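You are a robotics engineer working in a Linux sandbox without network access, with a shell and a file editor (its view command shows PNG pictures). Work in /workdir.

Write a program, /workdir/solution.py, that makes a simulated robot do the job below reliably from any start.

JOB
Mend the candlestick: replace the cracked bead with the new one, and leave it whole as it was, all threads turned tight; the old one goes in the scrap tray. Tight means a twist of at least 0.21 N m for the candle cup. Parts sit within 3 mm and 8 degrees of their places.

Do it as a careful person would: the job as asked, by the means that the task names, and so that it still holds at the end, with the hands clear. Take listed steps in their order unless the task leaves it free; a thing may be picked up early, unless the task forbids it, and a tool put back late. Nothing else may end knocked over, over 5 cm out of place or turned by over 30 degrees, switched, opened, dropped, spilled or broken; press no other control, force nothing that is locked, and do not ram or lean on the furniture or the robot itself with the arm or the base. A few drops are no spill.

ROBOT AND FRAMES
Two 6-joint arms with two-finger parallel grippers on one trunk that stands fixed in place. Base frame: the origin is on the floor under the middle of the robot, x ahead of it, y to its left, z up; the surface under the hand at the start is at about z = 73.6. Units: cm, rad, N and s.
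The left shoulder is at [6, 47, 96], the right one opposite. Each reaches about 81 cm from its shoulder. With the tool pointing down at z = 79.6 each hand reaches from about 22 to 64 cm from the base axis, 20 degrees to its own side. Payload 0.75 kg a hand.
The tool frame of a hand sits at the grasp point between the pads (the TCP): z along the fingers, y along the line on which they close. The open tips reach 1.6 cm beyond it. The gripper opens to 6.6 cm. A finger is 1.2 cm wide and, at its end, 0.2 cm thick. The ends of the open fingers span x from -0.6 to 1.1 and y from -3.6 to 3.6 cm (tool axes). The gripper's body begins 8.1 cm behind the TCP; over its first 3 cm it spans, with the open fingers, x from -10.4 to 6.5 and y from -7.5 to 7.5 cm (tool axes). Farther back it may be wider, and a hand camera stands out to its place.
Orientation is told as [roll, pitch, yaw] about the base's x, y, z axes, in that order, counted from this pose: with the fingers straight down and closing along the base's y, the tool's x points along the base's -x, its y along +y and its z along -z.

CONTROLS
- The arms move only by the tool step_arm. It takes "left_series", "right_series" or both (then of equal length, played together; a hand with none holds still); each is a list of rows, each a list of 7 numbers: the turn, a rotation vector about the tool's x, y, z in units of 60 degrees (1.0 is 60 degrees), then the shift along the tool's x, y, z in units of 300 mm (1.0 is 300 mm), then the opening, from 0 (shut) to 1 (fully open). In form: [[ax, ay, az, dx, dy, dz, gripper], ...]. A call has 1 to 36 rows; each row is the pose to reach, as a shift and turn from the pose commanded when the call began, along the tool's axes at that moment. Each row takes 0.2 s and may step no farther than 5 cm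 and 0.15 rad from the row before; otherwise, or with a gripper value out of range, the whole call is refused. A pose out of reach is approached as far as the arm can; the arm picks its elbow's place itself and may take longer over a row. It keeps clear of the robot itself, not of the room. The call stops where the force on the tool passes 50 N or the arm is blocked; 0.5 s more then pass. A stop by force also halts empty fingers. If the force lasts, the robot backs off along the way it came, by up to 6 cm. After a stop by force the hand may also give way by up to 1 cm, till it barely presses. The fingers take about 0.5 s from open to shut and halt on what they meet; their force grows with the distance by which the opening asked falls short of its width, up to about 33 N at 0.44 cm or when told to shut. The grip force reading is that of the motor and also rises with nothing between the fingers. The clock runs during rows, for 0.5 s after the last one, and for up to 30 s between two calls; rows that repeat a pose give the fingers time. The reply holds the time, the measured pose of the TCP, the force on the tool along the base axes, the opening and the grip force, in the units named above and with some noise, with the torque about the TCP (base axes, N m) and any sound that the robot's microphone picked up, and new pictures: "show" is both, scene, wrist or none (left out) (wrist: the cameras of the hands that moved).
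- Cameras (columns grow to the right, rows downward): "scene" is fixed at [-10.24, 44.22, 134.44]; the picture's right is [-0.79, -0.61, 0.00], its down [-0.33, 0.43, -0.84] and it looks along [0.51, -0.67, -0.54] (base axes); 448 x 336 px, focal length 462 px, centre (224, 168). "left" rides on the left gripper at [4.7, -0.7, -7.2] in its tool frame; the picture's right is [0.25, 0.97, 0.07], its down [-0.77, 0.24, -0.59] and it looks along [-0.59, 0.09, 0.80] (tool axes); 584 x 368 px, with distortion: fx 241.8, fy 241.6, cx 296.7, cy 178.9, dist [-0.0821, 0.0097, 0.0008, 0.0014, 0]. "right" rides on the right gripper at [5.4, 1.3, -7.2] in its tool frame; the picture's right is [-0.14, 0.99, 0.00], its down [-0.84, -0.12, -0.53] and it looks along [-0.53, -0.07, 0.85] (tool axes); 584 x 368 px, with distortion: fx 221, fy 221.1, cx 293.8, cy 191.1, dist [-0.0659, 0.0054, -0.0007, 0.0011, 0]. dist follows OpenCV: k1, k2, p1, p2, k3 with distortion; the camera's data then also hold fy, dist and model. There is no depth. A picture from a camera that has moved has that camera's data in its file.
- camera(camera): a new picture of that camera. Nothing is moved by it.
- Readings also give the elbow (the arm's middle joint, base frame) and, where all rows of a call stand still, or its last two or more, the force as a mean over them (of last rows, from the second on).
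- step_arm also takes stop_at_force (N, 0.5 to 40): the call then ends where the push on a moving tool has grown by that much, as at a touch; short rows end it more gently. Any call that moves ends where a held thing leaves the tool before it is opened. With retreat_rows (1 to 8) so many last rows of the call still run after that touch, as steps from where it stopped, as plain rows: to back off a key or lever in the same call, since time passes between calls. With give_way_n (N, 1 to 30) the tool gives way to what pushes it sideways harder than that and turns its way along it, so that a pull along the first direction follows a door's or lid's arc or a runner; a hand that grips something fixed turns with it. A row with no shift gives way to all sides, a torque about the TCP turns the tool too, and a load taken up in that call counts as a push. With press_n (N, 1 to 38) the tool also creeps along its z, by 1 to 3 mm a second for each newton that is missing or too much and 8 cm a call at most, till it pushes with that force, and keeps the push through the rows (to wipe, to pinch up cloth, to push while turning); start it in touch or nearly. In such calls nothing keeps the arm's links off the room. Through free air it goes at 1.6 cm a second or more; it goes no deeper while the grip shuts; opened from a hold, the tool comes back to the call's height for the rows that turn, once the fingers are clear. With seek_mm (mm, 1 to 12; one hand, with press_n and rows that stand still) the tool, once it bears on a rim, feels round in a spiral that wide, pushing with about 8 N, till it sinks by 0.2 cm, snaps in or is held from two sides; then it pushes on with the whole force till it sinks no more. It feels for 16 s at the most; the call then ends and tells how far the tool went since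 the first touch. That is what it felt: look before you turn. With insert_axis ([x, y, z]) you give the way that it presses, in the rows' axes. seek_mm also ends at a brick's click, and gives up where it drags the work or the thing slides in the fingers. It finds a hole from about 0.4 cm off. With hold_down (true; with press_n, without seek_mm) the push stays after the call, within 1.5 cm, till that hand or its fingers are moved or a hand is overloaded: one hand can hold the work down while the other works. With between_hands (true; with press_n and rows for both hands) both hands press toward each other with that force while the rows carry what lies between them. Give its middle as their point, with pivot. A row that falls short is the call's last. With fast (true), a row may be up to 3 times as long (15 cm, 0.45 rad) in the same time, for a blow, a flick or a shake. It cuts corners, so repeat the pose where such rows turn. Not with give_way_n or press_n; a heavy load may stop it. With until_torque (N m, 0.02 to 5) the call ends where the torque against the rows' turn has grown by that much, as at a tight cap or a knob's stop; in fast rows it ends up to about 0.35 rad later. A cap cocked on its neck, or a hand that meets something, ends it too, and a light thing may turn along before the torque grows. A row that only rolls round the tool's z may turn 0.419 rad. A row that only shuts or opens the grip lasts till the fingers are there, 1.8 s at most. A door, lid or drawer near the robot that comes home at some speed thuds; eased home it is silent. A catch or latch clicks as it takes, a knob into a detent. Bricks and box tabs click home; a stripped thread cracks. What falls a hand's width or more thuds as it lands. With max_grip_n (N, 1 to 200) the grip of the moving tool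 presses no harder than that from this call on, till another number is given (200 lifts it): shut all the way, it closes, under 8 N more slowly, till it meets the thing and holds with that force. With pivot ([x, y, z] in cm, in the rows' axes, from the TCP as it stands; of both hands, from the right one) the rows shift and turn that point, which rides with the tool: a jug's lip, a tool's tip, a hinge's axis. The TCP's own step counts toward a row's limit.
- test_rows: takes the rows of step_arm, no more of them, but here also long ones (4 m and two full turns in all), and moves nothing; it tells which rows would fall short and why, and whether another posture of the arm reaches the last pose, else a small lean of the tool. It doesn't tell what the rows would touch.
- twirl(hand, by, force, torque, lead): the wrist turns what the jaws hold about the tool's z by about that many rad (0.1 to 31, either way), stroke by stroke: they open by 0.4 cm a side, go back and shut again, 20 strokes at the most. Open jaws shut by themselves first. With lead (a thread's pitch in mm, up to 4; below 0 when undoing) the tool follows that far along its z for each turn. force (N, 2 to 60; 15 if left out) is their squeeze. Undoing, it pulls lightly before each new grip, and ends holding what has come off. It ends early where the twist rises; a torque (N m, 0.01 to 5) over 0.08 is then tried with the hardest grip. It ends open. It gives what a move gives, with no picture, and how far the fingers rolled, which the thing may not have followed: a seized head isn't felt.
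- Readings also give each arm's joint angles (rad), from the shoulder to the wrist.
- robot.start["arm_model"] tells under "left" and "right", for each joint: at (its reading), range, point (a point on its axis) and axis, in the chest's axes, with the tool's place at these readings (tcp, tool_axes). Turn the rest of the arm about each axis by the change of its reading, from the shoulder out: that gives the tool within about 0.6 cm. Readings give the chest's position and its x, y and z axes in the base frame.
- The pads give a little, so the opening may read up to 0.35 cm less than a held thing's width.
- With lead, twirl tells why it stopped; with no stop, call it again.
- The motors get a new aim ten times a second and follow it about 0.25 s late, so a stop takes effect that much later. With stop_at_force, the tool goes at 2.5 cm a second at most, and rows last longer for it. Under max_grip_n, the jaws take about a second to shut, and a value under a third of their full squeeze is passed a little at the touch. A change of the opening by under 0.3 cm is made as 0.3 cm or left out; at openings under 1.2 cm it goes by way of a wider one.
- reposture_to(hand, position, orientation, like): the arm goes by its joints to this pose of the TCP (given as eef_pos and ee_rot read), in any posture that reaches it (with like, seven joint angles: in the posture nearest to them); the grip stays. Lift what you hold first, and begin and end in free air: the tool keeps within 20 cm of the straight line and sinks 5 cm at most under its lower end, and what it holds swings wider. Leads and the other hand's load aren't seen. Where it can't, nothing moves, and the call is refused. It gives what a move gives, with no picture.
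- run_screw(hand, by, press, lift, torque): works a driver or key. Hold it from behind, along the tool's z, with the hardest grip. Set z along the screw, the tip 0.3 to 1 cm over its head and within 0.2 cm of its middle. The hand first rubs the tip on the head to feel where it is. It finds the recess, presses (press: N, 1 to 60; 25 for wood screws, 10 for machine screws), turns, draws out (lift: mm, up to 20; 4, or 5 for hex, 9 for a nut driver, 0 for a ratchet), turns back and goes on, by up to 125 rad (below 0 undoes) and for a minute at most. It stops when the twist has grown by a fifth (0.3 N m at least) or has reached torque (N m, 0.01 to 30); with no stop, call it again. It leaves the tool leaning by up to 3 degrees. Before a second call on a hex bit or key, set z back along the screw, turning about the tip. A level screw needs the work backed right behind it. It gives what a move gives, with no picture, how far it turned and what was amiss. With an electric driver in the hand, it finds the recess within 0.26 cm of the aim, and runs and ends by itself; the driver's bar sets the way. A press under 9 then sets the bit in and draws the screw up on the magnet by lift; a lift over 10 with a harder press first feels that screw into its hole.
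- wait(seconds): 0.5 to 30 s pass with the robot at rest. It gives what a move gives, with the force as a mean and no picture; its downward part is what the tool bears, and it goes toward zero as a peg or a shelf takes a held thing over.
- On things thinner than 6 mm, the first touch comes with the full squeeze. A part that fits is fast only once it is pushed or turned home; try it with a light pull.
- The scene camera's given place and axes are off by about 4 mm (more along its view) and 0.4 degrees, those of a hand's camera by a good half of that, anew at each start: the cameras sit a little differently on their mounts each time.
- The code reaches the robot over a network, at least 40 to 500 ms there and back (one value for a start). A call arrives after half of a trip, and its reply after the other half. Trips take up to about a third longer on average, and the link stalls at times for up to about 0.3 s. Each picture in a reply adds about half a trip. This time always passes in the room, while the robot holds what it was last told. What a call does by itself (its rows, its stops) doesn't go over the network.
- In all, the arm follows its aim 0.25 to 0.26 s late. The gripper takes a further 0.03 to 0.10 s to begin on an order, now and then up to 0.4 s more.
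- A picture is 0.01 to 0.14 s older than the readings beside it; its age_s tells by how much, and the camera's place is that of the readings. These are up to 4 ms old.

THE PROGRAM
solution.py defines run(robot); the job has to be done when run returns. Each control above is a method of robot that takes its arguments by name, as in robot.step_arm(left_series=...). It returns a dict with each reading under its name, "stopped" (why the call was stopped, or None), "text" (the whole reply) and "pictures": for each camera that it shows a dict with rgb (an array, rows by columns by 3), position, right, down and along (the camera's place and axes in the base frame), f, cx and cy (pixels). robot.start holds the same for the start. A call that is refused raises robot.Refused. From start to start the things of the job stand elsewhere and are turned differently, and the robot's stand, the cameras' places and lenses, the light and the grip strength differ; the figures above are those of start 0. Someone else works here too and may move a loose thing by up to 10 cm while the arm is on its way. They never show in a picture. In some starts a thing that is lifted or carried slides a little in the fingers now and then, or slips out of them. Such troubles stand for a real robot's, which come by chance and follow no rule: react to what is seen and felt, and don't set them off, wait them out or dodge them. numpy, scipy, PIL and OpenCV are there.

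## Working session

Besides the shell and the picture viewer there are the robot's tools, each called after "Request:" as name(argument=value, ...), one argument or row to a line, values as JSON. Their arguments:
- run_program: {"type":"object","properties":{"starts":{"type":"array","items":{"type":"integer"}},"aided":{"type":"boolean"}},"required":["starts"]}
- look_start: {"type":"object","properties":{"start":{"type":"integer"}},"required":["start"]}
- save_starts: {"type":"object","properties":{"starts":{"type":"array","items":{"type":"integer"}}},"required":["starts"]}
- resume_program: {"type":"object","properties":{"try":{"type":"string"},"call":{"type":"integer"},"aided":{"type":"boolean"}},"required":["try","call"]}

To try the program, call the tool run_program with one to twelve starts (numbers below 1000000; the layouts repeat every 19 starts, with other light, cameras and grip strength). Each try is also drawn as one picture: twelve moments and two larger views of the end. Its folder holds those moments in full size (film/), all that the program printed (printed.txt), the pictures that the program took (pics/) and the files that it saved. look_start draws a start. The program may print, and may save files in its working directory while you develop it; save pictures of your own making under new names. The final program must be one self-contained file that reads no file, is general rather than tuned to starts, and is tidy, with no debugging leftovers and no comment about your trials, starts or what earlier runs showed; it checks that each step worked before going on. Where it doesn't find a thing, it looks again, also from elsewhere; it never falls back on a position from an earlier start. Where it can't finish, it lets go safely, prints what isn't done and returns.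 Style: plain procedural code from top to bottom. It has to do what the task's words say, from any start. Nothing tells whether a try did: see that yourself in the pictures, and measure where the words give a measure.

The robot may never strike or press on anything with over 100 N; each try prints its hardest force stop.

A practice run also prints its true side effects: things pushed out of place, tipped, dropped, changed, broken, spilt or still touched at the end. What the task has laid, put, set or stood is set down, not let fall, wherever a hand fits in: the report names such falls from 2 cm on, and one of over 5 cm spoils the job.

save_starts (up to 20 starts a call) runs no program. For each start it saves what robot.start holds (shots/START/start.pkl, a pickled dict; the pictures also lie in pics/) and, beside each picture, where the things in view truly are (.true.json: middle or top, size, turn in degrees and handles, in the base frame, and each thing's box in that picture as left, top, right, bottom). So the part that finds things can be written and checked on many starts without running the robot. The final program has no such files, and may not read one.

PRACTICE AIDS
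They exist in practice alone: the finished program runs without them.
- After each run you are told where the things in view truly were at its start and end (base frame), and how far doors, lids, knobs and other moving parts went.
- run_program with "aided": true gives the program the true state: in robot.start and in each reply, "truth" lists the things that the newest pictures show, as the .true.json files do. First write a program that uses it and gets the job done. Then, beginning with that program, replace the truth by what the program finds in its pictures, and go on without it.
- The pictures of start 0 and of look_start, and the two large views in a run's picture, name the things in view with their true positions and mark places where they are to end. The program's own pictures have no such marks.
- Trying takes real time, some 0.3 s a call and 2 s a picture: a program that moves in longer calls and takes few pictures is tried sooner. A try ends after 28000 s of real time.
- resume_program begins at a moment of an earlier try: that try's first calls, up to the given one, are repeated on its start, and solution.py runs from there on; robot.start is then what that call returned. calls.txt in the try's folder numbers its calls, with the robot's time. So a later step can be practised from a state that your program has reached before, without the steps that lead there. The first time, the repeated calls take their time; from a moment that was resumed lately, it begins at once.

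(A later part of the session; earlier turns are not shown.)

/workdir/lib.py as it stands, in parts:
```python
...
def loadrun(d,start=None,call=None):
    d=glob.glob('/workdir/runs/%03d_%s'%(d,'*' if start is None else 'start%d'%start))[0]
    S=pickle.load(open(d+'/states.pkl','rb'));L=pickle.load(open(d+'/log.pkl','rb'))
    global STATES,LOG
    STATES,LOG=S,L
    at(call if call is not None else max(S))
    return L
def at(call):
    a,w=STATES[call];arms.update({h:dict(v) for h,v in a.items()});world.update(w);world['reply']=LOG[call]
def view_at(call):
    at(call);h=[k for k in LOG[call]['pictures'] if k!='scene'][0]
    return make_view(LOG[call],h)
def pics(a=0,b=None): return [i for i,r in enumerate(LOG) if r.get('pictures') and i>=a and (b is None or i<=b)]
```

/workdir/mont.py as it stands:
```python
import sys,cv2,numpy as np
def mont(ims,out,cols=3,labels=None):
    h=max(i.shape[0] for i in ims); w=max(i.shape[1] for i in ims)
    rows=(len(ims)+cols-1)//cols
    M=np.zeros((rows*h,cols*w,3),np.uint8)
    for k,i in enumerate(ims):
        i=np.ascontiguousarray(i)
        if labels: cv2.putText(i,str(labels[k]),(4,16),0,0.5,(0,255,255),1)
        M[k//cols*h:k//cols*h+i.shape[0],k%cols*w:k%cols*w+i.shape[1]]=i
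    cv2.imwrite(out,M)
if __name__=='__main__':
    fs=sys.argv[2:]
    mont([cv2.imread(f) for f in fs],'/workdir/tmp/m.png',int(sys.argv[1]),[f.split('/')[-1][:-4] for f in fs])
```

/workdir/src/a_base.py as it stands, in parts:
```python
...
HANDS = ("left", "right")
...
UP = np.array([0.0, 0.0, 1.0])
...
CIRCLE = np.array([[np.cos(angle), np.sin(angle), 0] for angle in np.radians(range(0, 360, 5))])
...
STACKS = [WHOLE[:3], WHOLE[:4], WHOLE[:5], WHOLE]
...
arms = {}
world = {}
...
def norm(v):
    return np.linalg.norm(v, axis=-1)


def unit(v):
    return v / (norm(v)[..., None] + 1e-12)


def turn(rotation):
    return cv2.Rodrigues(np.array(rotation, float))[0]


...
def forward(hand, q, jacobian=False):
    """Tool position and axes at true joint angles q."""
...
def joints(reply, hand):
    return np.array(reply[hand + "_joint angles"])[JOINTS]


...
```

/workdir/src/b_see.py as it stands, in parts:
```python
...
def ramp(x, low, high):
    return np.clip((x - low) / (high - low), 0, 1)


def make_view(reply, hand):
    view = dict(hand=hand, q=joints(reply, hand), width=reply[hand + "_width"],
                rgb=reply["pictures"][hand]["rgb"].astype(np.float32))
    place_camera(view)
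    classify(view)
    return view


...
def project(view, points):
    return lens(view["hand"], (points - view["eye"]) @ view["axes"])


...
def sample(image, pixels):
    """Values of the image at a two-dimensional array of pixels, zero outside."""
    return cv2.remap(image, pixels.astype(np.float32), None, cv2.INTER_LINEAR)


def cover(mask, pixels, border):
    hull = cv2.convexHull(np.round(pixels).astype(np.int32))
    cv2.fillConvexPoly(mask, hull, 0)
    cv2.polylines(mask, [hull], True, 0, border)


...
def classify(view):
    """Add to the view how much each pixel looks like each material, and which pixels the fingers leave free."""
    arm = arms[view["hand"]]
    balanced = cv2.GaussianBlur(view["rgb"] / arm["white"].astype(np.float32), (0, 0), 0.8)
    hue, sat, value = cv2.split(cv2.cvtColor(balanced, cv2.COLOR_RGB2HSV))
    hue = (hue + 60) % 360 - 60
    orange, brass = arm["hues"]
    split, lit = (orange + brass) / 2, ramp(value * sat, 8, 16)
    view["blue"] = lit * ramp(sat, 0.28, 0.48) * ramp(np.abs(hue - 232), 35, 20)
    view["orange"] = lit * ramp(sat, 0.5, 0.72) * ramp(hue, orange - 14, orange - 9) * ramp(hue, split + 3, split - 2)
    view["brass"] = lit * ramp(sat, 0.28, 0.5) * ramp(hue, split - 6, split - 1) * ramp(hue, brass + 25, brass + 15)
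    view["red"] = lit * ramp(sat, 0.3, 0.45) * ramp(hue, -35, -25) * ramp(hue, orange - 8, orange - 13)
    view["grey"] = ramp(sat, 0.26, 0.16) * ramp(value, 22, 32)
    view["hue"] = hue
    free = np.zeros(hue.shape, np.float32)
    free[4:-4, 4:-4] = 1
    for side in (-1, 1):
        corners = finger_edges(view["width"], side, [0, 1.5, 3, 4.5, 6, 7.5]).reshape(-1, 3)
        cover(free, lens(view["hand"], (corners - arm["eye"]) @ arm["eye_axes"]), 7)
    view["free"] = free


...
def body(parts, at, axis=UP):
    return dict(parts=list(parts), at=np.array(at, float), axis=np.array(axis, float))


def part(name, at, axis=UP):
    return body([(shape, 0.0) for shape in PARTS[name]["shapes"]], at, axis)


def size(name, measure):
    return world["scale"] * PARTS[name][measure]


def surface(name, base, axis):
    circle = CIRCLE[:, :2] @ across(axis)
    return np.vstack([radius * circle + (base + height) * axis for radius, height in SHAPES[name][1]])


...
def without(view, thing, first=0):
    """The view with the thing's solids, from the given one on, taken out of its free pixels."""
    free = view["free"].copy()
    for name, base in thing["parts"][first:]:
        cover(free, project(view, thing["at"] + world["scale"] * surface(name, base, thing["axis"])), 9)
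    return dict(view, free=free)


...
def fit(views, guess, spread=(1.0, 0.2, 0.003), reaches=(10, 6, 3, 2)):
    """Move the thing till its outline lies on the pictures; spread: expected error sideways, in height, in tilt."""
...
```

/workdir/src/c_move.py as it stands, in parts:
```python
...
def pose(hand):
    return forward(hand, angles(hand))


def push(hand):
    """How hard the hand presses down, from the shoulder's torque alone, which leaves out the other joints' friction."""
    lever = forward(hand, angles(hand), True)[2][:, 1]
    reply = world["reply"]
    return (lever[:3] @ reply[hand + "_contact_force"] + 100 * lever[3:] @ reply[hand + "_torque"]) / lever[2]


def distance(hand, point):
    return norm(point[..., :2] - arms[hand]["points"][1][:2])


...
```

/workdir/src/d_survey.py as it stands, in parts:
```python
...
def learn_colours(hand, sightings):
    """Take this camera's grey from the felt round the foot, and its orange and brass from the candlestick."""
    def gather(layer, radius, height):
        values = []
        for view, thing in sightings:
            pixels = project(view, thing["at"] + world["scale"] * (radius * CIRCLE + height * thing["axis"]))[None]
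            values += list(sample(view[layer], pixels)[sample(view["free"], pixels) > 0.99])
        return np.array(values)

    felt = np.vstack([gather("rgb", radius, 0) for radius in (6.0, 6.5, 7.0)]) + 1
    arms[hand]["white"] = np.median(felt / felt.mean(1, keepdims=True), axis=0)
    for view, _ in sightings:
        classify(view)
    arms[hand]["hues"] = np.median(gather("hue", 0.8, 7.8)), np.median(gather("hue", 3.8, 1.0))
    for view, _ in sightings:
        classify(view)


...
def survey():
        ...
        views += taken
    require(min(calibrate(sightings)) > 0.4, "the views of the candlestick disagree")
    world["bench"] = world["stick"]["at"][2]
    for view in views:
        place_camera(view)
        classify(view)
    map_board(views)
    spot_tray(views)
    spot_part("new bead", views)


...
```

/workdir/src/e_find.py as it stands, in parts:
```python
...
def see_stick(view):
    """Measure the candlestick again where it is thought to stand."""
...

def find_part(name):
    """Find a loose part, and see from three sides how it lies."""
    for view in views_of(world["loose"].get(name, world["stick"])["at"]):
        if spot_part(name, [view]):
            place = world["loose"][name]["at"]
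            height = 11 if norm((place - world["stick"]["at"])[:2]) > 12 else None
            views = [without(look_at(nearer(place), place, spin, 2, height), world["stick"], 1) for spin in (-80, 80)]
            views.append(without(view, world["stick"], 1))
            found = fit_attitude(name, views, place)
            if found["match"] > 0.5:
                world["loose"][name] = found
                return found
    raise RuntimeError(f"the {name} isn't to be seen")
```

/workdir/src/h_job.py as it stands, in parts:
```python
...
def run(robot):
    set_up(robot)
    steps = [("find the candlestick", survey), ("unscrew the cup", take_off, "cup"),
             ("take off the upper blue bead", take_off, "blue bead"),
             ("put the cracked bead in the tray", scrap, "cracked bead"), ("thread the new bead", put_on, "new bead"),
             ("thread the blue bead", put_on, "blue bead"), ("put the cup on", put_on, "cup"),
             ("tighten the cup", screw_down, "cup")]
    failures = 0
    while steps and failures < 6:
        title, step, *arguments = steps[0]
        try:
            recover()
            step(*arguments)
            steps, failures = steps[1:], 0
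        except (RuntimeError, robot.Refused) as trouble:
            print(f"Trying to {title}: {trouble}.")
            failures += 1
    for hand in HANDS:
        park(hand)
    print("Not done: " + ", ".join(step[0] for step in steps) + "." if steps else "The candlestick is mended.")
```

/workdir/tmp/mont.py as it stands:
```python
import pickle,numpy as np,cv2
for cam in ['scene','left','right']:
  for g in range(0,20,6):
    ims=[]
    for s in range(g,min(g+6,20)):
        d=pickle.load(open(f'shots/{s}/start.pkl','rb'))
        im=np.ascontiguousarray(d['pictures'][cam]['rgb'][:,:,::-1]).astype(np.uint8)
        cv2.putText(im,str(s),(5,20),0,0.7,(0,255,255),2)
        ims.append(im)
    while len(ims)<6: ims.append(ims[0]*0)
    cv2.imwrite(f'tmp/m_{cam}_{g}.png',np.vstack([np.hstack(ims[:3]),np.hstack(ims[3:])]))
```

View /workdir/tmp/m.png

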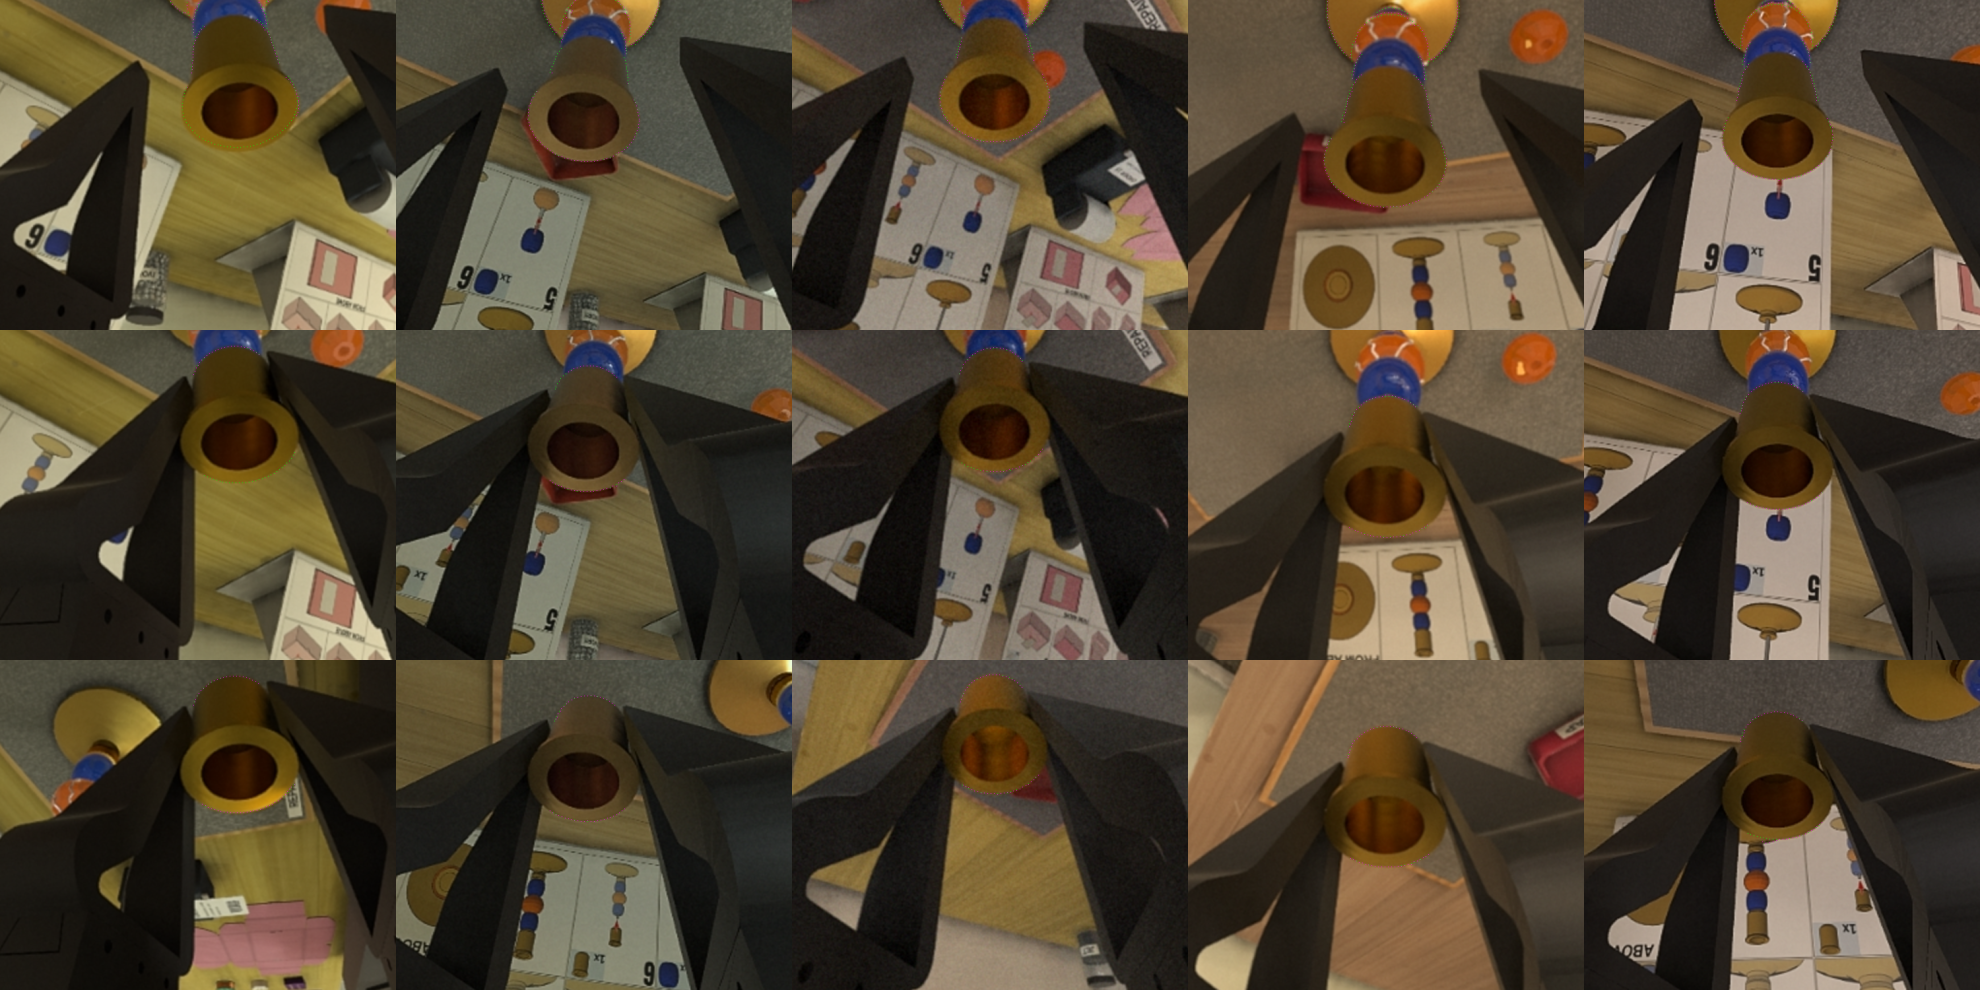

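```bash
cd /workdir && cat > tmp/t.py <<'E'
from lib import *
import lib
ims=[]
for s in (2,3,4,8,10):
  L=loadrun(13,s)
  P=[i for i in pics(1) if 'find_tray' in L[i]['stack']]
  print(s,P[:12],[t for t in L[0]['truth'] if 'tray' in t['name']], lib.STATES[24][1]['rim'][:4].mean(0))
  row=[]
  for i in P[:3]:
    v=view_at(i);h=v['hand']
    im=v['rgb'][:,:,::-1].astype(np.uint8).copy()
    c,_=cv2.findContours((v['red']>.6).astype(np.uint8),cv2.RETR_LIST,cv2.CHAIN_APPROX_NONE);cv2.drawContours(im,c,-1,(0,255,0),1)
    row.append(cv2.resize(im,None,fx=.68,fy=.68,interpolation=cv2.INTER_AREA))
  row+=[row[0]*0]*(3-len(row))
  ims.append(np.vstack(row))
cv2.imwrite('tmp/m.png',np.hstack(ims))
E
python3 < tmp/t.py 2>&1 | grep -v Warn
```

```text
  ret = um.true_divide(
2 [155, 157, 159, 161, 163, 165, 167, 169, 171, 174, 176, 178] [{'name': 'scrap tray', 'top': [36.9, -26.2, 75.0], 'size': [9.8, 8.0], 'yaw': 121.0}, {'name': 'scrap tray', 'centre': [36.9, -26.2, 75.9], 'size': [10.4, 8.6, 2.8], 'yaw': 121.0, 'tilt': 0, 'foot_top_z': [74.5, 77.3]}] [nan nan nan]
3 [151, 178, 180, 182, 184, 186] [{'name': 'scrap tray', 'top': [51.6, -7.0, 74.7], 'size': [8.8, 7.4], 'yaw': 49.0}, {'name': 'scrap tray', 'centre': [51.6, -7.0, 75.6], 'size': [9.3, 8.0, 2.7], 'yaw': 49.0, 'tilt': 0, 'foot_top_z': [74.3, 76.9]}] [51.29 -6.76 76.97]
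4 [225, 268, 270, 272, 274, 276] [{'name': 'scrap tray', 'top': [48.3, -18.0, 74.3], 'size': [10.0, 7.9], 'yaw': -155.0}, {'name': 'scrap tray', 'centre': [48.3, -18.0, 75.1], 'size': [10.6, 8.6, 2.4], 'yaw': -155.0, 'tilt': 0, 'foot_top_z': [73.9, 76.3]}] [ 48.42 -18.05  76.78]
8 [202, 254, 256, 258, 260, 262] [{'name': 'scrap tray', 'top': [57.6, 4.6, 74.7], 'size': [9.0, 7.6], 'yaw': -61.0}, {'name': 'scrap tray', 'centre': [57.6, 4.6, 75.6], 'size': [9.6, 8.2, 2.6], 'yaw': -61.0, 'tilt': 0, 'foot_top_z': [74.3, 76.9]}] [57.22  4.57 77.14]
10 [163, 196, 198, 200, 202, 204, 206, 208, 210] [{'name': 'scrap tray', 'top': [25.1, 10.8, 75.3], 'size': [9.4, 7.7], 'yaw': 177.0}, {'name': 'scrap tray', 'centre': [25.1, 10.8, 76.3], 'size': [10.0, 8.3, 2.8], 'yaw': 177.0, 'tilt': 0, 'foot_top_z': [74.9, 77.7]}] [25.6  10.6  77.71]
```

View /workdir/tmp/m.png

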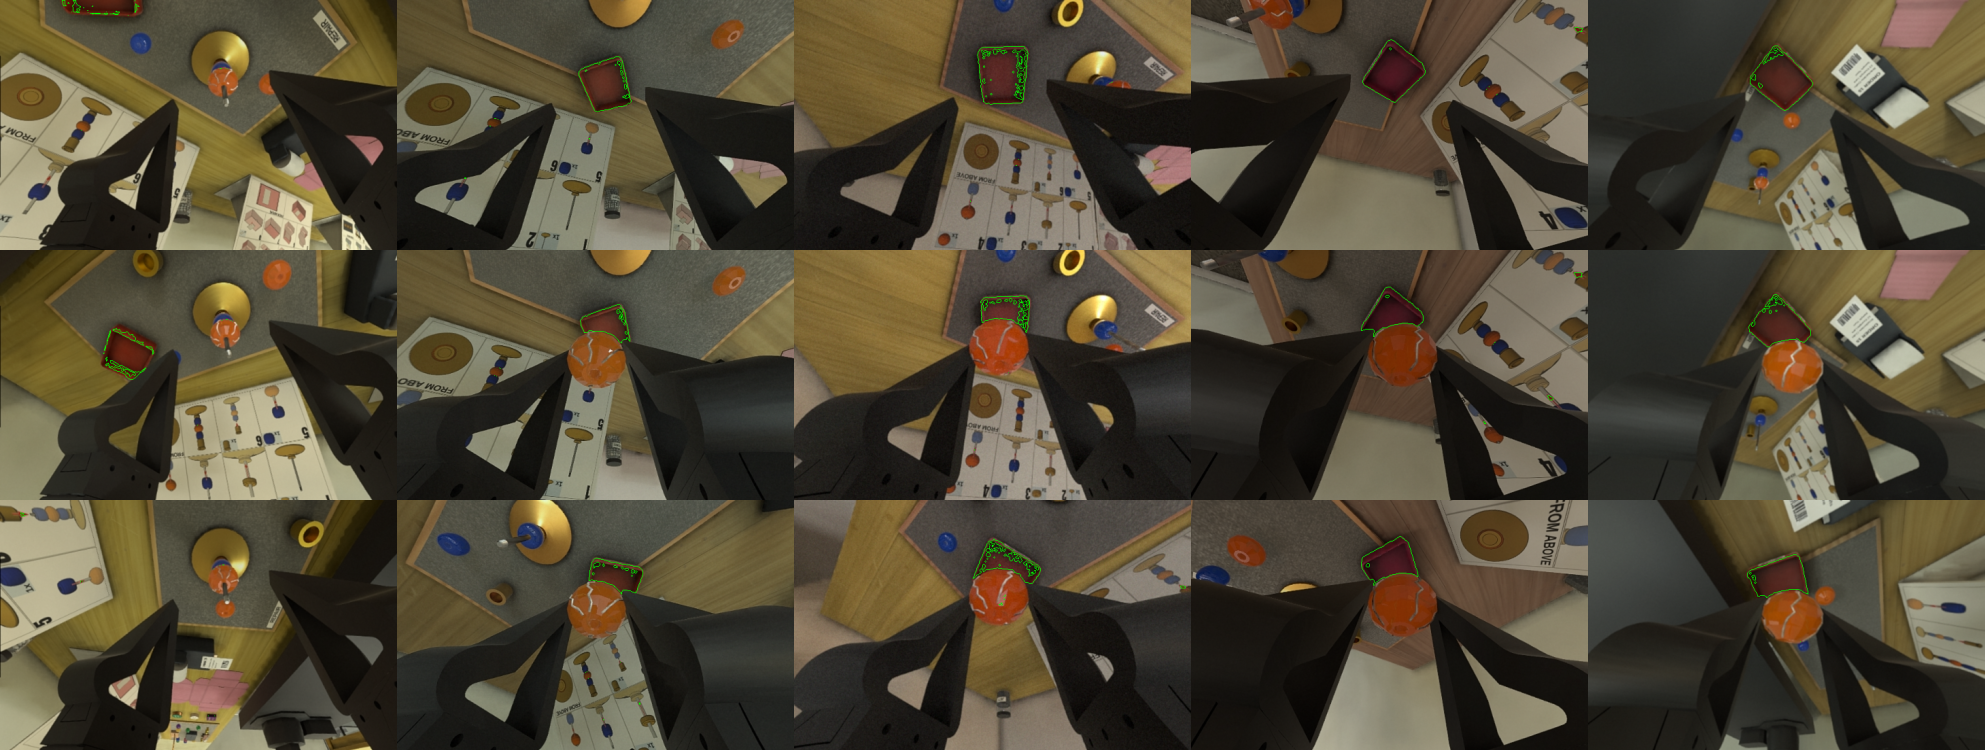

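```bash
cd /workdir && cat > tmp/t.py <<'E'
from lib import *
import lib,warnings
warnings.simplefilter('ignore')
for r,s in [(13,s) for s in (1,2,3,4,6,8,10,16)]+[(12,0)]:
  try:L=loadrun(r,s)
  except Exception as e: print(e);continue
  T={t['name']:t for t in L[0]['truth'] if 'centre' in t}
  P=pics(1,24)
  tr=[t for i in [0]+P for t in L[i]['truth'] if 'tray' in t['name'] and 'centre' in t][0]
  for h in HANDS:
    out={k:[] for k in('tray','wood','bead','foot','lip')}
    for i in P:
      if h not in L[i]['pictures']: continue
      at(24);v=make_view(L[i],h)
      b=cv2.GaussianBlur(v['rgb']/arms[h]['white'].astype(np.float32),(0,0),.8);hsv=cv2.cvtColor(b,cv2.COLOR_RGB2HSV);hsv[...,0]=(hsv[...,0]+60)%360-60
      hsv=np.dstack([hsv,b[...,1]/(b[...,0]+1)])
      def g(k,pts,m=True):
        px=project(v,pts)[None];f=sample(without(v,world['stick'],1)['free'] if m else v['free'],px)[0]>.99;out[k]+=list(sample(hsv,px)[0][f])
      R=turn(UP*np.radians(tr['yaw']));u=np.random.uniform(-.43,.43,(300,3))*[tr['size'][0],tr['size'][1],0]@R.T+np.r_[tr['centre'][:2],tr['foot_top_z'][1]]
      g('tray',u)
      st=world['stick']['at']
      g('bead',st+.96*(.8*CIRCLE+7.8*UP),False);g('foot',st+.96*(3.8*CIRCLE+UP));g('lip',st+world['scale']*(1.38*CIRCLE+16.72*UP),False)
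      bd=world['board'][:,0];c=bd.mean(0);w=bd+unit(bd-c)*5;g('wood',np.c_[w,np.full(len(w),world['bench']-1)])
    print(s,h[0],end=' ')
    for k,o in out.items():
      if len(o):
        p=np.percentile(o,[10,90],axis=0)
        print(f"{k} h{p[0,0]:.0f},{p[1,0]:.0f} s{p[0,1]:.2f},{p[1,1]:.2f}"+(f" v{p[0,2]:.0f},{p[1,2]:.0f} g{p[0,3]:.2f},{p[1,3]:.2f}" if k in('tray','wood') else ''),end=' | ')
    print()
E
python3 < tmp/t.py 2>&1 | sed 's/0\././g'
```

```text
1 l tray h-8,-2 s.51,.66 v51,101 g.33,.49 | wood h41,46 s.41,.62 v40,123 g.81,.89 | bead h22,237 s.34,.92 | foot h41,47 s.54,.65 | lip h38,45 s.46,.58 | 
1 r tray h-11,-8 s.52,.67 v67,104 g.33,.47 | wood h38,44 s.42,.54 v51,125 g.81,.87 | bead h22,30 s.51,.88 | foot h39,46 s.52,.62 | lip h35,38 s.32,.54 | 
2 l tray h9,12 s.72,.83 v67,97 g.30,.40 | wood h47,50 s.54,.66 v75,115 g.86,.90 | bead h8,24 s.35,.78 | foot h43,48 s.57,.67 | lip h43,45 s.68,.84 | 
2 r tray h8,11 s.61,.86 v56,98 g.27,.48 | wood h46,47 s.49,.64 v67,118 g.85,.88 | bead h10,232 s.35,.73 | foot h42,47 s.53,.65 | lip h42,52 s.53,.83 | 
3 l tray h11,13 s.64,.76 v66,107 g.38,.48 | wood h39,45 s.32,.41 v81,121 g.85,.91 | bead h7,170 s.26,.74 | foot h36,42 s.56,.64 | lip h34,38 s.40,.45 | 
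3 r tray h7,10 s.48,.76 v48,96 g.35,.57 | wood h37,41 s.30,.43 v65,109 g.83,.89 | bead h10,237 s.28,.70 | foot h34,40 s.54,.64 | lip h33,43 s.34,.48 | 
4 l tray h1,4 s.54,.61 v64,91 g.42,.47 | wood h44,50 s.39,.49 v116,151 g.87,.93 | bead h0,127 s.36,.80 | foot h42,48 s.57,.67 | lip h40,43 s.54,.72 | 
4 r tray h0,5 s.45,.65 v44,81 g.37,.56 | wood h42,47 s.42,.54 v98,132 g.84,.90 | bead h1,238 s.34,.76 | foot h41,47 s.59,.70 | lip h40,58 s.49,.75 | 
6 l tray h-1,2 s.52,.63 v77,117 g.37,.48 | wood h26,29 s.30,.41 v117,148 g.77,.82 | bead h6,230 s.31,.73 | foot h37,44 s.49,.59 | lip h35,41 s.59,.66 | 
6 r tray h5,8 s.54,.69 v53,91 g.37,.51 | wood h30,32 s.35,.42 v98,127 g.78,.82 | bead h16,22 s.43,.69 | foot h39,45 s.46,.56 | lip h37,40 s.47,.59 | 
8 l tray h-19,-15 s.63,.83 v36,57 g.17,.37 | wood h21,26 s.22,.33 v63,79 g.80,.85 | bead h10,22 s.36,.84 | foot h36,42 s.56,.67 | lip h39,43 s.55,.66 | 
8 r tray h-11,-8 s.55,.71 v57,90 g.28,.44 | wood h26,30 s.20,.33 v90,121 g.83,.88 | bead h12,234 s.31,.76 | foot h40,50 s.47,.64 | lip h43,51 s.50,.66 | 
10 l tray h-1,7 s.38,.79 v39,95 g.30,.62 | wood h37,41 s.40,.49 v49,102 g.81,.86 | bead h14,23 s.41,.80 | foot h41,45 s.68,.76 | lip h39,41 s.60,.71 | 
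10 r tray h8,14 s.52,.80 v33,90 g.33,.56 | wood h39,43 s.38,.50 v54,114 g.83,.87 | bead h19,234 s.31,.83 | foot h43,48 s.62,.76 | lip h42,49 s.50,.72 | 
16 l tray h-13,-9 s.55,.66 v57,84 g.33,.45 | wood h41,46 s.29,.47 v46,90 g.84,.92 | bead h3,240 s.32,.70 | foot h33,39 s.48,.59 | lip h42,47 s.56,.66 | 
16 r tray h-9,2 s.38,.61 v58,107 g.41,.62 | wood h45,50 s.35,.51 v60,105 g.87,.93 | bead h15,240 s.34,.83 | foot h38,47 s.48,.65 | lip h47,64 s.27,.69 | 
0 l tray h6,10 s.61,.80 v57,97 g.30,.50 | wood h27,33 s.31,.45 v94,147 g.78,.83 | bead h23,123 s.41,.98 | foot h48,53 s.63,.75 | lip h44,48 s.66,.80 | 
0 r tray h-1,6 s.44,.71 v62,106 g.34,.56 | wood h25,29 s.30,.39 v94,159 g.78,.83 | bead h24,237 s.36,.93 | foot h46,54 s.50,.67 | lip h43,58 s.46,.72 | 
```

```bash
cd /workdir && cat > tmp/t.py <<'E'
from lib import *
import lib,warnings
warnings.simplefilter('ignore')
L=loadrun(13,4)
for i in list(range(24,76))+list(range(176,196)):
    at(i);r=L[i];h='left' if 'left_series' in r['args'] else 'right'
    t=[t['centre'] for t in r.get('truth',[]) if 'foot' in t['name'] and 'centre' in t] if r['pictures'] else ''
    if r['pictures'] or 'work_on_stick' in r['stack'] and 'reach_for_rod' not in r['stack']:
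      print(i,h[0],'.'.join(r['stack'][1:3]),pose(h)[0],world['stick']['at'][:2],'%.1f %.1f'%tuple(distance(k,world['stick']['at']) for k in HANDS),t,'%.0f'%push(h))
E
python3 < tmp/t.py 2>&1
```

```text
24 r work_on_stick.find_stick [ 35.31 -10.35  98.07] [42.01 -1.82] 60.7 57.8  0
25 r work_on_stick.find_stick [ 35.31 -10.35  98.07] [42.14 -1.76] 60.7 57.9 [[41.7, -1.6, 80.4]] 0
27 r work_on_stick.reach_for_rod [42.19 -1.8  95.54] [42.11 -1.81] 60.7 57.9 [[41.7, -1.6, 80.4]] -2
29 r work_on_stick.reach_for_rod [42.24 -1.74 92.77] [42.16 -1.75] 60.7 57.9 [[41.7, -1.6, 80.4]] 1
31 r work_on_stick.reach_for_rod [42.18 -1.86 89.03] [42.08 -1.79] 60.7 57.8 [[41.7, -1.6, 80.4]] 2
34 r work_on_stick.pinch [42.15 -1.76 88.61] [42.08 -1.79] 60.7 57.8  1
35 r work_on_stick.move [41.33 -2.87 88.93] [42.08 -1.79] 60.7 57.8  2
36 r work_on_stick.settle [41.3  -2.9  88.88] [42.08 -1.79] 60.7 57.8  5
37 r work_on_stick.settle [41.27 -2.99 88.92] [42.08 -1.79] 60.7 57.8  3
38 r work_on_stick.settle [41.14 -2.97 88.94] [42.08 -1.79] 60.7 57.8  1
39 r work_on_stick.settle [41.19 -2.92 88.93] [42.08 -1.79] 60.7 57.8  1
40 r work_on_stick.let_go [41.18 -2.92 88.9 ] [42.08 -1.79] 60.7 57.8  2
41 r work_on_stick.let_go [41.14 -2.9  88.84] [42.08 -1.79] 60.7 57.8  1
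42 r work_on_stick.let_go [41.03 -2.98 92.24] [42.08 -1.79] 60.7 57.8  -2
43 r work_on_stick.let_go [41.01 -3.02 92.68] [42.08 -1.79] 60.7 57.8  -2
44 r work_on_stick.find_stick [40.96 -3.02 96.2 ] [42.08 -1.79] 60.7 57.8  -3
45 r work_on_stick.find_stick [ 35.15 -10.41  96.72] [42.08 -1.79] 60.7 57.8  1
46 r work_on_stick.find_stick [ 35.15 -10.41  96.72] [41.9  -1.86] 60.6 57.7 [[41.6, -1.7, 80.4]] 0
48 r reach_for_rod.look [41.49 -2.42 95.14] [42.01 -1.82] 60.7 57.8 [[41.6, -1.7, 80.4]] -0
50 r reach_for_rod.look [42.08 -1.73 92.2 ] [42.04 -1.78] 60.6 57.8 [[41.6, -1.7, 80.4]] -2
51 r work_on_stick.find_stick [41.6  -2.34 95.73] [42.04 -1.78] 60.6 57.8  -1
52 r work_on_stick.find_stick [ 35.16 -10.61  96.88] [42.04 -1.78] 60.6 57.8  -0
53 r work_on_stick.find_stick [ 35.13 -10.65  96.82] [41.99 -1.93] 60.7 57.7 [[41.6, -1.7, 80.4]] -1
55 r work_on_stick.reach_for_rod [42.   -1.95 95.35] [42.   -1.85] 60.7 57.8 [[41.6, -1.7, 80.4]] -1
57 r work_on_stick.reach_for_rod [41.97 -1.86 92.13] [42.07 -1.85] 60.7 57.8 [[41.6, -1.7, 80.4]] 2
59 r work_on_stick.reach_for_rod [42.01 -1.81 89.05] [42.01 -1.88] 60.7 57.7 [[41.6, -1.7, 80.4]] 2
62 r work_on_stick.pinch [41.97 -1.8  88.38] [42.01 -1.88] 60.7 57.7  -0
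63 r work_on_stick.move [41.15 -2.79 88.72] [42.01 -1.88] 60.7 57.7  -0
64 r work_on_stick.settle [41.2  -2.73 88.81] [42.01 -1.88] 60.7 57.7  2
65 r work_on_stick.settle [41.15 -2.79 88.74] [42.01 -1.88] 60.7 57.7  4
66 r work_on_stick.settle [41.19 -2.79 88.76] [42.01 -1.88] 60.7 57.7  0
67 r work_on_stick.settle [41.29 -2.6  88.69] [42.01 -1.88] 60.7 57.7  11
68 r work_on_stick.let_go [41.36 -2.65 88.69] [42.01 -1.88] 60.7 57.7  6
69 r work_on_stick.let_go [41.11 -2.96 88.21] [42.01 -1.88] 60.7 57.7  1
70 r work_on_stick.let_go [40.97 -3.1  91.93] [42.01 -1.88] 60.7 57.7  -2
71 r work_on_stick.find_stick [40.92 -3.16 96.46] [42.01 -1.88] 60.7 57.7  -3
72 r work_on_stick.find_stick [ 35.14 -10.57  96.72] [42.01 -1.88] 60.7 57.7  1
73 r work_on_stick.find_stick [ 35.14 -10.57  96.72] [41.81 -1.85] 60.6 57.6 [[41.5, -1.7, 80.4]] 0
75 r reach_for_rod.look [41.73 -2.17 95.48] [41.89 -1.88] 60.6 57.7 [[41.5, -1.7, 80.4]] -2
176 r work_on_stick.find_stick [ 34.75 -10.62  93.58] [41.75 -2.04] 60.7 57.5 [[41.4, -1.9, 80.4]] -1
178 r work_on_stick.reach_for_rod [41.68 -2.11 92.21] [41.78 -2.02] 60.7 57.5 [[41.4, -1.9, 80.4]] -1
180 r work_on_stick.reach_for_rod [41.77 -2.   89.37] [41.77 -2.08] 60.7 57.4 [[41.4, -1.9, 80.4]] 2
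182 r work_on_stick.reach_for_rod [41.74 -1.99 85.78] [41.73 -2.02] 60.7 57.5 [[41.4, -1.9, 80.4]] 2
184 r work_on_stick.pinch [41.68 -1.99 85.18] [41.73 -2.02] 60.7 57.5  1
185 r work_on_stick.move [41.07 -2.76 85.58] [41.73 -2.02] 60.7 57.5  1
186 r work_on_stick.settle [41.12 -2.7  85.54] [41.73 -2.02] 60.7 57.5  3
187 r work_on_stick.settle [41.14 -2.67 85.61] [41.73 -2.02] 60.7 57.5  1
188 r work_on_stick.settle [41.18 -2.58 85.42] [41.73 -2.02] 60.7 57.5  8
189 r work_on_stick.settle [41.18 -2.58 85.42] [41.73 -2.02] 60.7 57.5  9
190 r work_on_stick.let_go [41.15 -2.61 85.41] [41.73 -2.02] 60.7 57.5  5
191 r work_on_stick.let_go [41.   -2.75 85.19] [41.73 -2.02] 60.7 57.5  0
192 r work_on_stick.let_go [40.94 -2.92 88.7 ] [41.73 -2.02] 60.7 57.5  -2
193 r work_on_stick.find_stick [40.86 -3.03 93.37] [41.73 -2.02] 60.7 57.5  -2
194 r work_on_stick.find_stick [ 34.88 -10.81  93.32] [41.73 -2.02] 60.7 57.5  -0
195 r work_on_stick.find_stick [ 34.88 -10.81  93.32] [41.62 -2.11] 60.7 57.3 [[41.3, -2.0, 80.4]] 0
```

```bash
cd /workdir && cat > tmp/tw.py <<'E'
from lib import *
import lib,warnings
warnings.simplefilter('ignore')
for s in sys.argv[2:]:
  L=loadrun(int(sys.argv[1]),int(s));print('==',s)
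  for i,r in enumerate(L):
    if i and r['stack'][-2:]==['roll','play'] and 'grip_cup' not in r['stack']:
      at(i);h='left' if 'left_series' in r['args'] else 'right'
      z=forward(h,joints(r,h))[1][:,2]
      print(i,r['stack'][0][:4],'q%.2f'%joints(r,h)[5],'Tz%.2f'%r[h+'_torque'][2],'roll%.2f'%(-z@r[h+'_torque']),'p%.0f'%push(h),'S' if r['stopped'] else '',end=' | ')
  print()
E
python3 tmp/tw.py 13 8 10 2>&1; grep -h twist runs/013_start8/notes.txt | tr '\n' ' ' | sed 's/twist (right) ->//g'; tail -15 runs/013_start8/printed.txt | cut -c1-250
```

```text
Traceback (most recent call last):
  File "/workdir/tmp/tw.py", line 1, in <module>
    from lib import *
  File "/workdir/lib.py", line 3, in <module>
    from mont import mont
ImportError: cannot import name 'mont' from 'mont' (/workdir/tmp/mont.py)
463  0.01 465  0.04 482  0.05 484  0.03 500  0.01 502  -0.01 518  0.04 520  0.01 534  0.05 536  0.03 567  0.14 570  0.23 573  0.28 576  0.31 579  0.32 582  0.34 The candlestick is mended.
real 1426 cpu 20
```

```bash
cd /workdir && rm tmp/mont.py; python3 tmp/tw.py 13 8 10 2>&1
```

```text
== 8
68 take q-2.60 Tz-0.05 roll-0.05 p18  | 78 take q-2.60 Tz-0.03 roll-0.03 p-1  | 90 take q-2.60 Tz-0.04 roll-0.04 p4  | 105 take q-2.61 Tz-0.04 roll-0.04 p13  | 112 take q-2.60 Tz0.02 roll0.02 p-0  | 125 take q-2.60 Tz0.00 roll-0.00 p5  | 461 scre q2.54 Tz0.03 roll0.03 p8  | 480 scre q2.54 Tz0.04 roll0.04 p15  | 498 scre q2.54 Tz0.04 roll0.04 p4  | 516 scre q2.54 Tz0.05 roll0.05 p12  | 532 scre q2.54 Tz0.04 roll0.04 p5  | 550 scre q1.11 Tz-0.17 roll-0.17 p-1 S | 565 scre q-1.03 Tz0.27 roll0.27 p20  | 568 scre q-0.96 Tz0.40 roll0.40 p20  | 571 scre q-0.89 Tz0.40 roll0.40 p21  | 574 scre q-0.81 Tz0.46 roll0.46 p23  | 577 scre q-0.73 Tz0.48 roll0.48 p20  | 580 scre q-0.66 Tz0.51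 roll0.51 p19  | 
== 10
49 take q-2.59 Tz-0.05 roll-0.05 p22  | 64 take q-2.58 Tz-0.01 roll-0.01 p15  | 71 take q-2.58 Tz-0.01 roll-0.01 p10  | 84 take q-2.58 Tz-0.03 roll-0.03 p14  | 93 take q-2.58 Tz-0.06 roll-0.06 p7  | 101 take q-2.59 Tz0.00 roll-0.00 p7  | 415 scre q2.55 Tz0.08 roll0.08 p7  | 429 scre q2.55 Tz0.04 roll0.04 p5  | 446 scre q2.55 Tz0.04 roll0.04 p6  | 460 scre q2.56 Tz0.04 roll0.04 p6  | 475 scre q0.43 Tz-0.21 roll-0.21 p1 S | 488 scre q-1.00 Tz0.23 roll0.23 p19  | 491 scre q-0.93 Tz0.34 roll0.34 p19  | 494 scre q-0.85 Tz0.34 roll0.34 p20  | 497 scre q-0.78 Tz0.42 roll0.43 p19  | 500 scre q-0.69 Tz0.40 roll0.41 p19  | 503 scre q-0.62 Tz0.51 roll0.51 p18  | 506 scre q-0.55 Tz0.55 roll0.55 p19  | 
```

```bash
cd /workdir && python3 - <<'E'
import re
def sub(f,a,b):
    s=open(f).read(); assert a in s,(f,a); open(f,'w').write(s.replace(a,b))
sub('src/b_see.py','''    view["brass"] = lit * ramp(sat, 0.28, 0.5) * ramp(hue, split - 6, split - 1) * ramp(hue, brass + 25, brass + 15)
    view["red"] = lit * ramp(sat, 0.3, 0.45) * ramp(hue, -35, -25) * ramp(hue, orange - 8, orange - 13)
''','''    view["brass"] = lit * ramp(hue, split - 6, split - 1) * ramp(hue, brass + 28, brass + 18)
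    view["brass"] *= 0.55 * ramp(sat, 0.16, 0.34) + 0.45 * ramp(sat, 0.34, 0.58)
    view["red"] = lit * ramp(balanced[..., 1] / (balanced[..., 0] + 1), 0.7, 0.58)
''')
sub('src/d_survey.py','''    arms[hand]["hues"] = np.median(gather("hue", 0.8, 7.8)), np.median(gather("hue", 3.8, 1.0))
''','''    arms[hand]["hues"] = [np.median(hues[hues < 70]) for hues in (gather("hue", 1.2, 8.0), gather("hue", 3.8, 1.0))]
''')
E
cat > tmp/t.py <<'E'
from lib import *
import lib,warnings
warnings.simplefilter('ignore')
for s in (2,3,4,8,10):
  L=loadrun(13,s);print('==',s)
  for i in pics(1):
    if 'grip_cup' in L[i]['stack']:
      v=view_at(i);old=lib.STATES[i][1]['stick']['at'];st=see_stick(v)
      c=fit([v],part('cup',st+size('cup','seat')*UP),(0.01,.5,.003))
      b=fit([without(v,c)],part('blue bead',st+size('blue bead','seat')*UP),(0.01,.5,.003))
      T={t['name']:t['centre'] for t in L[i]['truth'] if 'centre' in t}
      tz=[c_[2] for n,c_ in T.items() if 'cup' in n][0]
      print(f"{c['at'][2]-st[2]-size('cup','seat'):.2f}/{tz:.1f} m{world['stick']['match']:.1f} d{norm(st-old):.2f}",end=' | ')
  print()
E
python3 tmp/t.py 2>&1
```

```text
== 2
0.04/88.9 m0.9 d0.00 | 0.05/89.0 m0.9 d0.00 | 0.07/89.1 m0.9 d0.00 | 0.08/89.2 m0.9 d0.00 | 0.07/89.2 m0.8 d0.00 | 0.08/89.3 m0.9 d0.00 | 0.44/89.3 m0.7 d0.00 | 
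== 3
0.05/88.0 m0.8 d0.02 | 0.03/88.1 m0.8 d0.01 | 0.06/88.2 m0.8 d0.00 | 0.04/88.2 m0.8 d0.02 | 0.12/88.3 m0.7 d0.03 | 0.11/88.4 m0.7 d0.03 | 0.08/88.4 m0.8 d0.00 | 
== 4
0.02/87.8 m0.8 d0.00 | 0.02/87.9 m0.8 d0.00 | 0.03/87.9 m0.8 d0.00 | 0.04/88.0 m0.8 d0.00 | 0.02/88.1 m0.8 d0.00 | 0.05/88.2 m0.8 d0.00 | 0.01/88.2 m0.9 d0.00 | 
== 8
0.01/88.9 m0.9 d0.00 | 0.01/89.0 m0.9 d0.00 | 0.02/89.1 m0.9 d0.00 | 0.04/89.2 m0.9 d0.00 | 0.04/89.3 m0.9 d0.00 | 0.03/89.3 m0.8 d0.01 | 0.01/89.4 m0.8 d0.00 | -0.00/89.4 m0.7 d0.00 | 0.02/89.4 m0.7 d0.00 | 0.03/89.3 m0.7 d0.01 | 0.02/89.2 m0.7 d0.00 | 0.02/89.2 m0.7 d0.00 | -0.00/89.1 m0.8 d0.00 | -0.01/89.0 m0.8 d0.00 | 0.01/88.9 m0.9 d0.00 | 
== 10
-0.00/89.4 m0.8 d0.00 | 0.00/89.5 m0.8 d0.00 | 0.00/89.6 m0.8 d0.00 | 0.01/89.6 m0.8 d0.00 | 0.02/89.7 m0.8 d0.00 | 0.04/89.8 m0.8 d0.01 | 0.02/89.8 m0.8 d0.00 | 0.06/89.8 m0.8 d0.00 | 0.04/89.8 m0.8 d0.00 | 0.05/89.7 m0.8 d0.00 | 0.04/89.6 m0.8 d0.00 | 0.04/89.5 m0.8 d0.00 | 0.04/89.4 m0.9 d0.00 | 0.01/89.4 m0.9 d0.00 | 
```

```bash
cd /workdir && cat > tmp/t.py <<'E'
from lib import *
import lib,warnings
warnings.simplefilter('ignore')
for s in (1,2,3,4,6,8,10,16):
  L=loadrun(13,s);print('==',s,end=' ')
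  for i in pics(1):
    if 'find_stick' in L[i]['stack'] and len(lib.STATES[i][1]['stick']['parts'])==7 or 'survey' in L[i]['stack']:
      v=view_at(i)
      if i<24: at(24);v=make_view(L[i],v['hand'])
      c=part('cup',world['stick']['at']+size('cup','seat')*UP)
      st=fit([without(v,c)],body(STACKS[2],world['stick']['at']))['at']
      c=fit([v],part('cup',st+size('cup','seat')*UP),(0.003,.5,.003))
      T={t['name']:t['centre'] for t in L[i]['truth'] if 'centre' in t}
      tz=[c_[2] for n,c_ in T.items() if 'cup' in n][0]
      print(f"{c['at'][2]-st[2]-size('cup','seat'):.2f}"+(f"/{tz:.1f} m{c['match']:.1f} |" if i>23 else ''),end=' ')
  print()
E
python3 tmp/t.py 2>&1
```

```text
== 1 0.05 0.07 0.04 0.04 0.12 0.08 0.12 0.04 -0.18 0.05 0.03/89.7 m0.8 | 
== 2 0.08 0.02 -0.00 -0.03 0.10 0.09 0.06 0.04 0.03 -0.04 0.05/88.9 m0.5 | 
== 3 0.07 0.02 0.05 0.04 0.07 0.06 0.09 0.07 0.03 0.04 0.05/88.0 m0.8 | 
== 4 0.06 0.03 0.01 0.00 0.05 -0.00 0.05 -0.03 -0.16 0.07 -0.03/87.8 m0.7 | 0.01/87.8 m0.8 | 0.01/87.8 m0.7 | -0.01/87.8 m0.7 | 
== 6 0.06 0.05 0.03 0.01 0.06 0.02 0.03 -0.03 -0.03 -0.06 -0.04/88.8 m0.8 | 
== 8 0.06 0.06 0.01 -0.00 0.06 0.01 0.05 -0.00 -0.07 -0.07 -0.06/88.9 m0.8 | -0.04/88.9 m0.9 | 0.32/89.4 m0.7 | 0.34/89.4 m0.8 | 
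== 10 0.10 0.12 0.07 0.02 0.07 0.05 0.06 -0.02 0.00 -0.07 -0.03/89.4 m0.7 | 0.27/89.8 m0.7 | 0.32/89.8 m0.7 | 
== 16 0.08 0.06 0.03 0.06 0.07 -0.02 0.06 -0.02 -0.24 -0.04 -0.02/88.0 m0.7 | 
```

```bash
cd /workdir && cat > tmp/t.py <<'E'
from lib import *
import lib,warnings
warnings.simplefilter('ignore')
ims=[]
def cracks(view,thing):
    pixels = project(view, thing["at"] + 0.85 * world["scale"] * surface("orange", 0, thing["axis"]))
    outside = np.ones_like(view["free"]);cover(outside,pixels,1)
    green=cv2.GaussianBlur(view['rgb'][...,1],(0,0),.6)
    th=cv2.morphologyEx(green,cv2.MORPH_TOPHAT,np.ones((5,5)))
    m=(outside==0)&(view['free']>0)
    return np.percentile(th[m],80)/np.median(view['rgb'][...,0][m])
for s in (3,4,8,10):
  L=loadrun(13,s);row=[]
  for i in pics(1):
    if 'find_part' in L[i]['stack']:
      j=i
      while 'find_part' in L[j+1]['stack']: j+=1
      name='cracked bead' if 'scrap' in L[i]['stack'] else 'new bead'
      if name not in lib.STATES[j][1]['loose'] : continue
      v=view_at(i);th=lib.STATES[j][1]['loose'][name]
      c=project(v,th['at']).astype(int)
      im=cv2.copyMakeBorder(v['rgb'][:,:,::-1].astype(np.uint8),60,60,60,60,cv2.BORDER_CONSTANT)
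      im=cv2.resize(im[c[1]+25:c[1]+95,c[0]+25:c[0]+95],(175,175),interpolation=cv2.INTER_CUBIC)
      cv2.putText(im,'%.3f'%cracks(v,th),(5,15),0,.5,(255,255,255));row.append(im)
  ims.append(np.hstack((row+[row[0]*0]*9)[:9]))
cv2.imwrite('tmp/m.png',np.vstack(ims))
E
python3 tmp/t.py 2>&1
```

```text
(no output)
```

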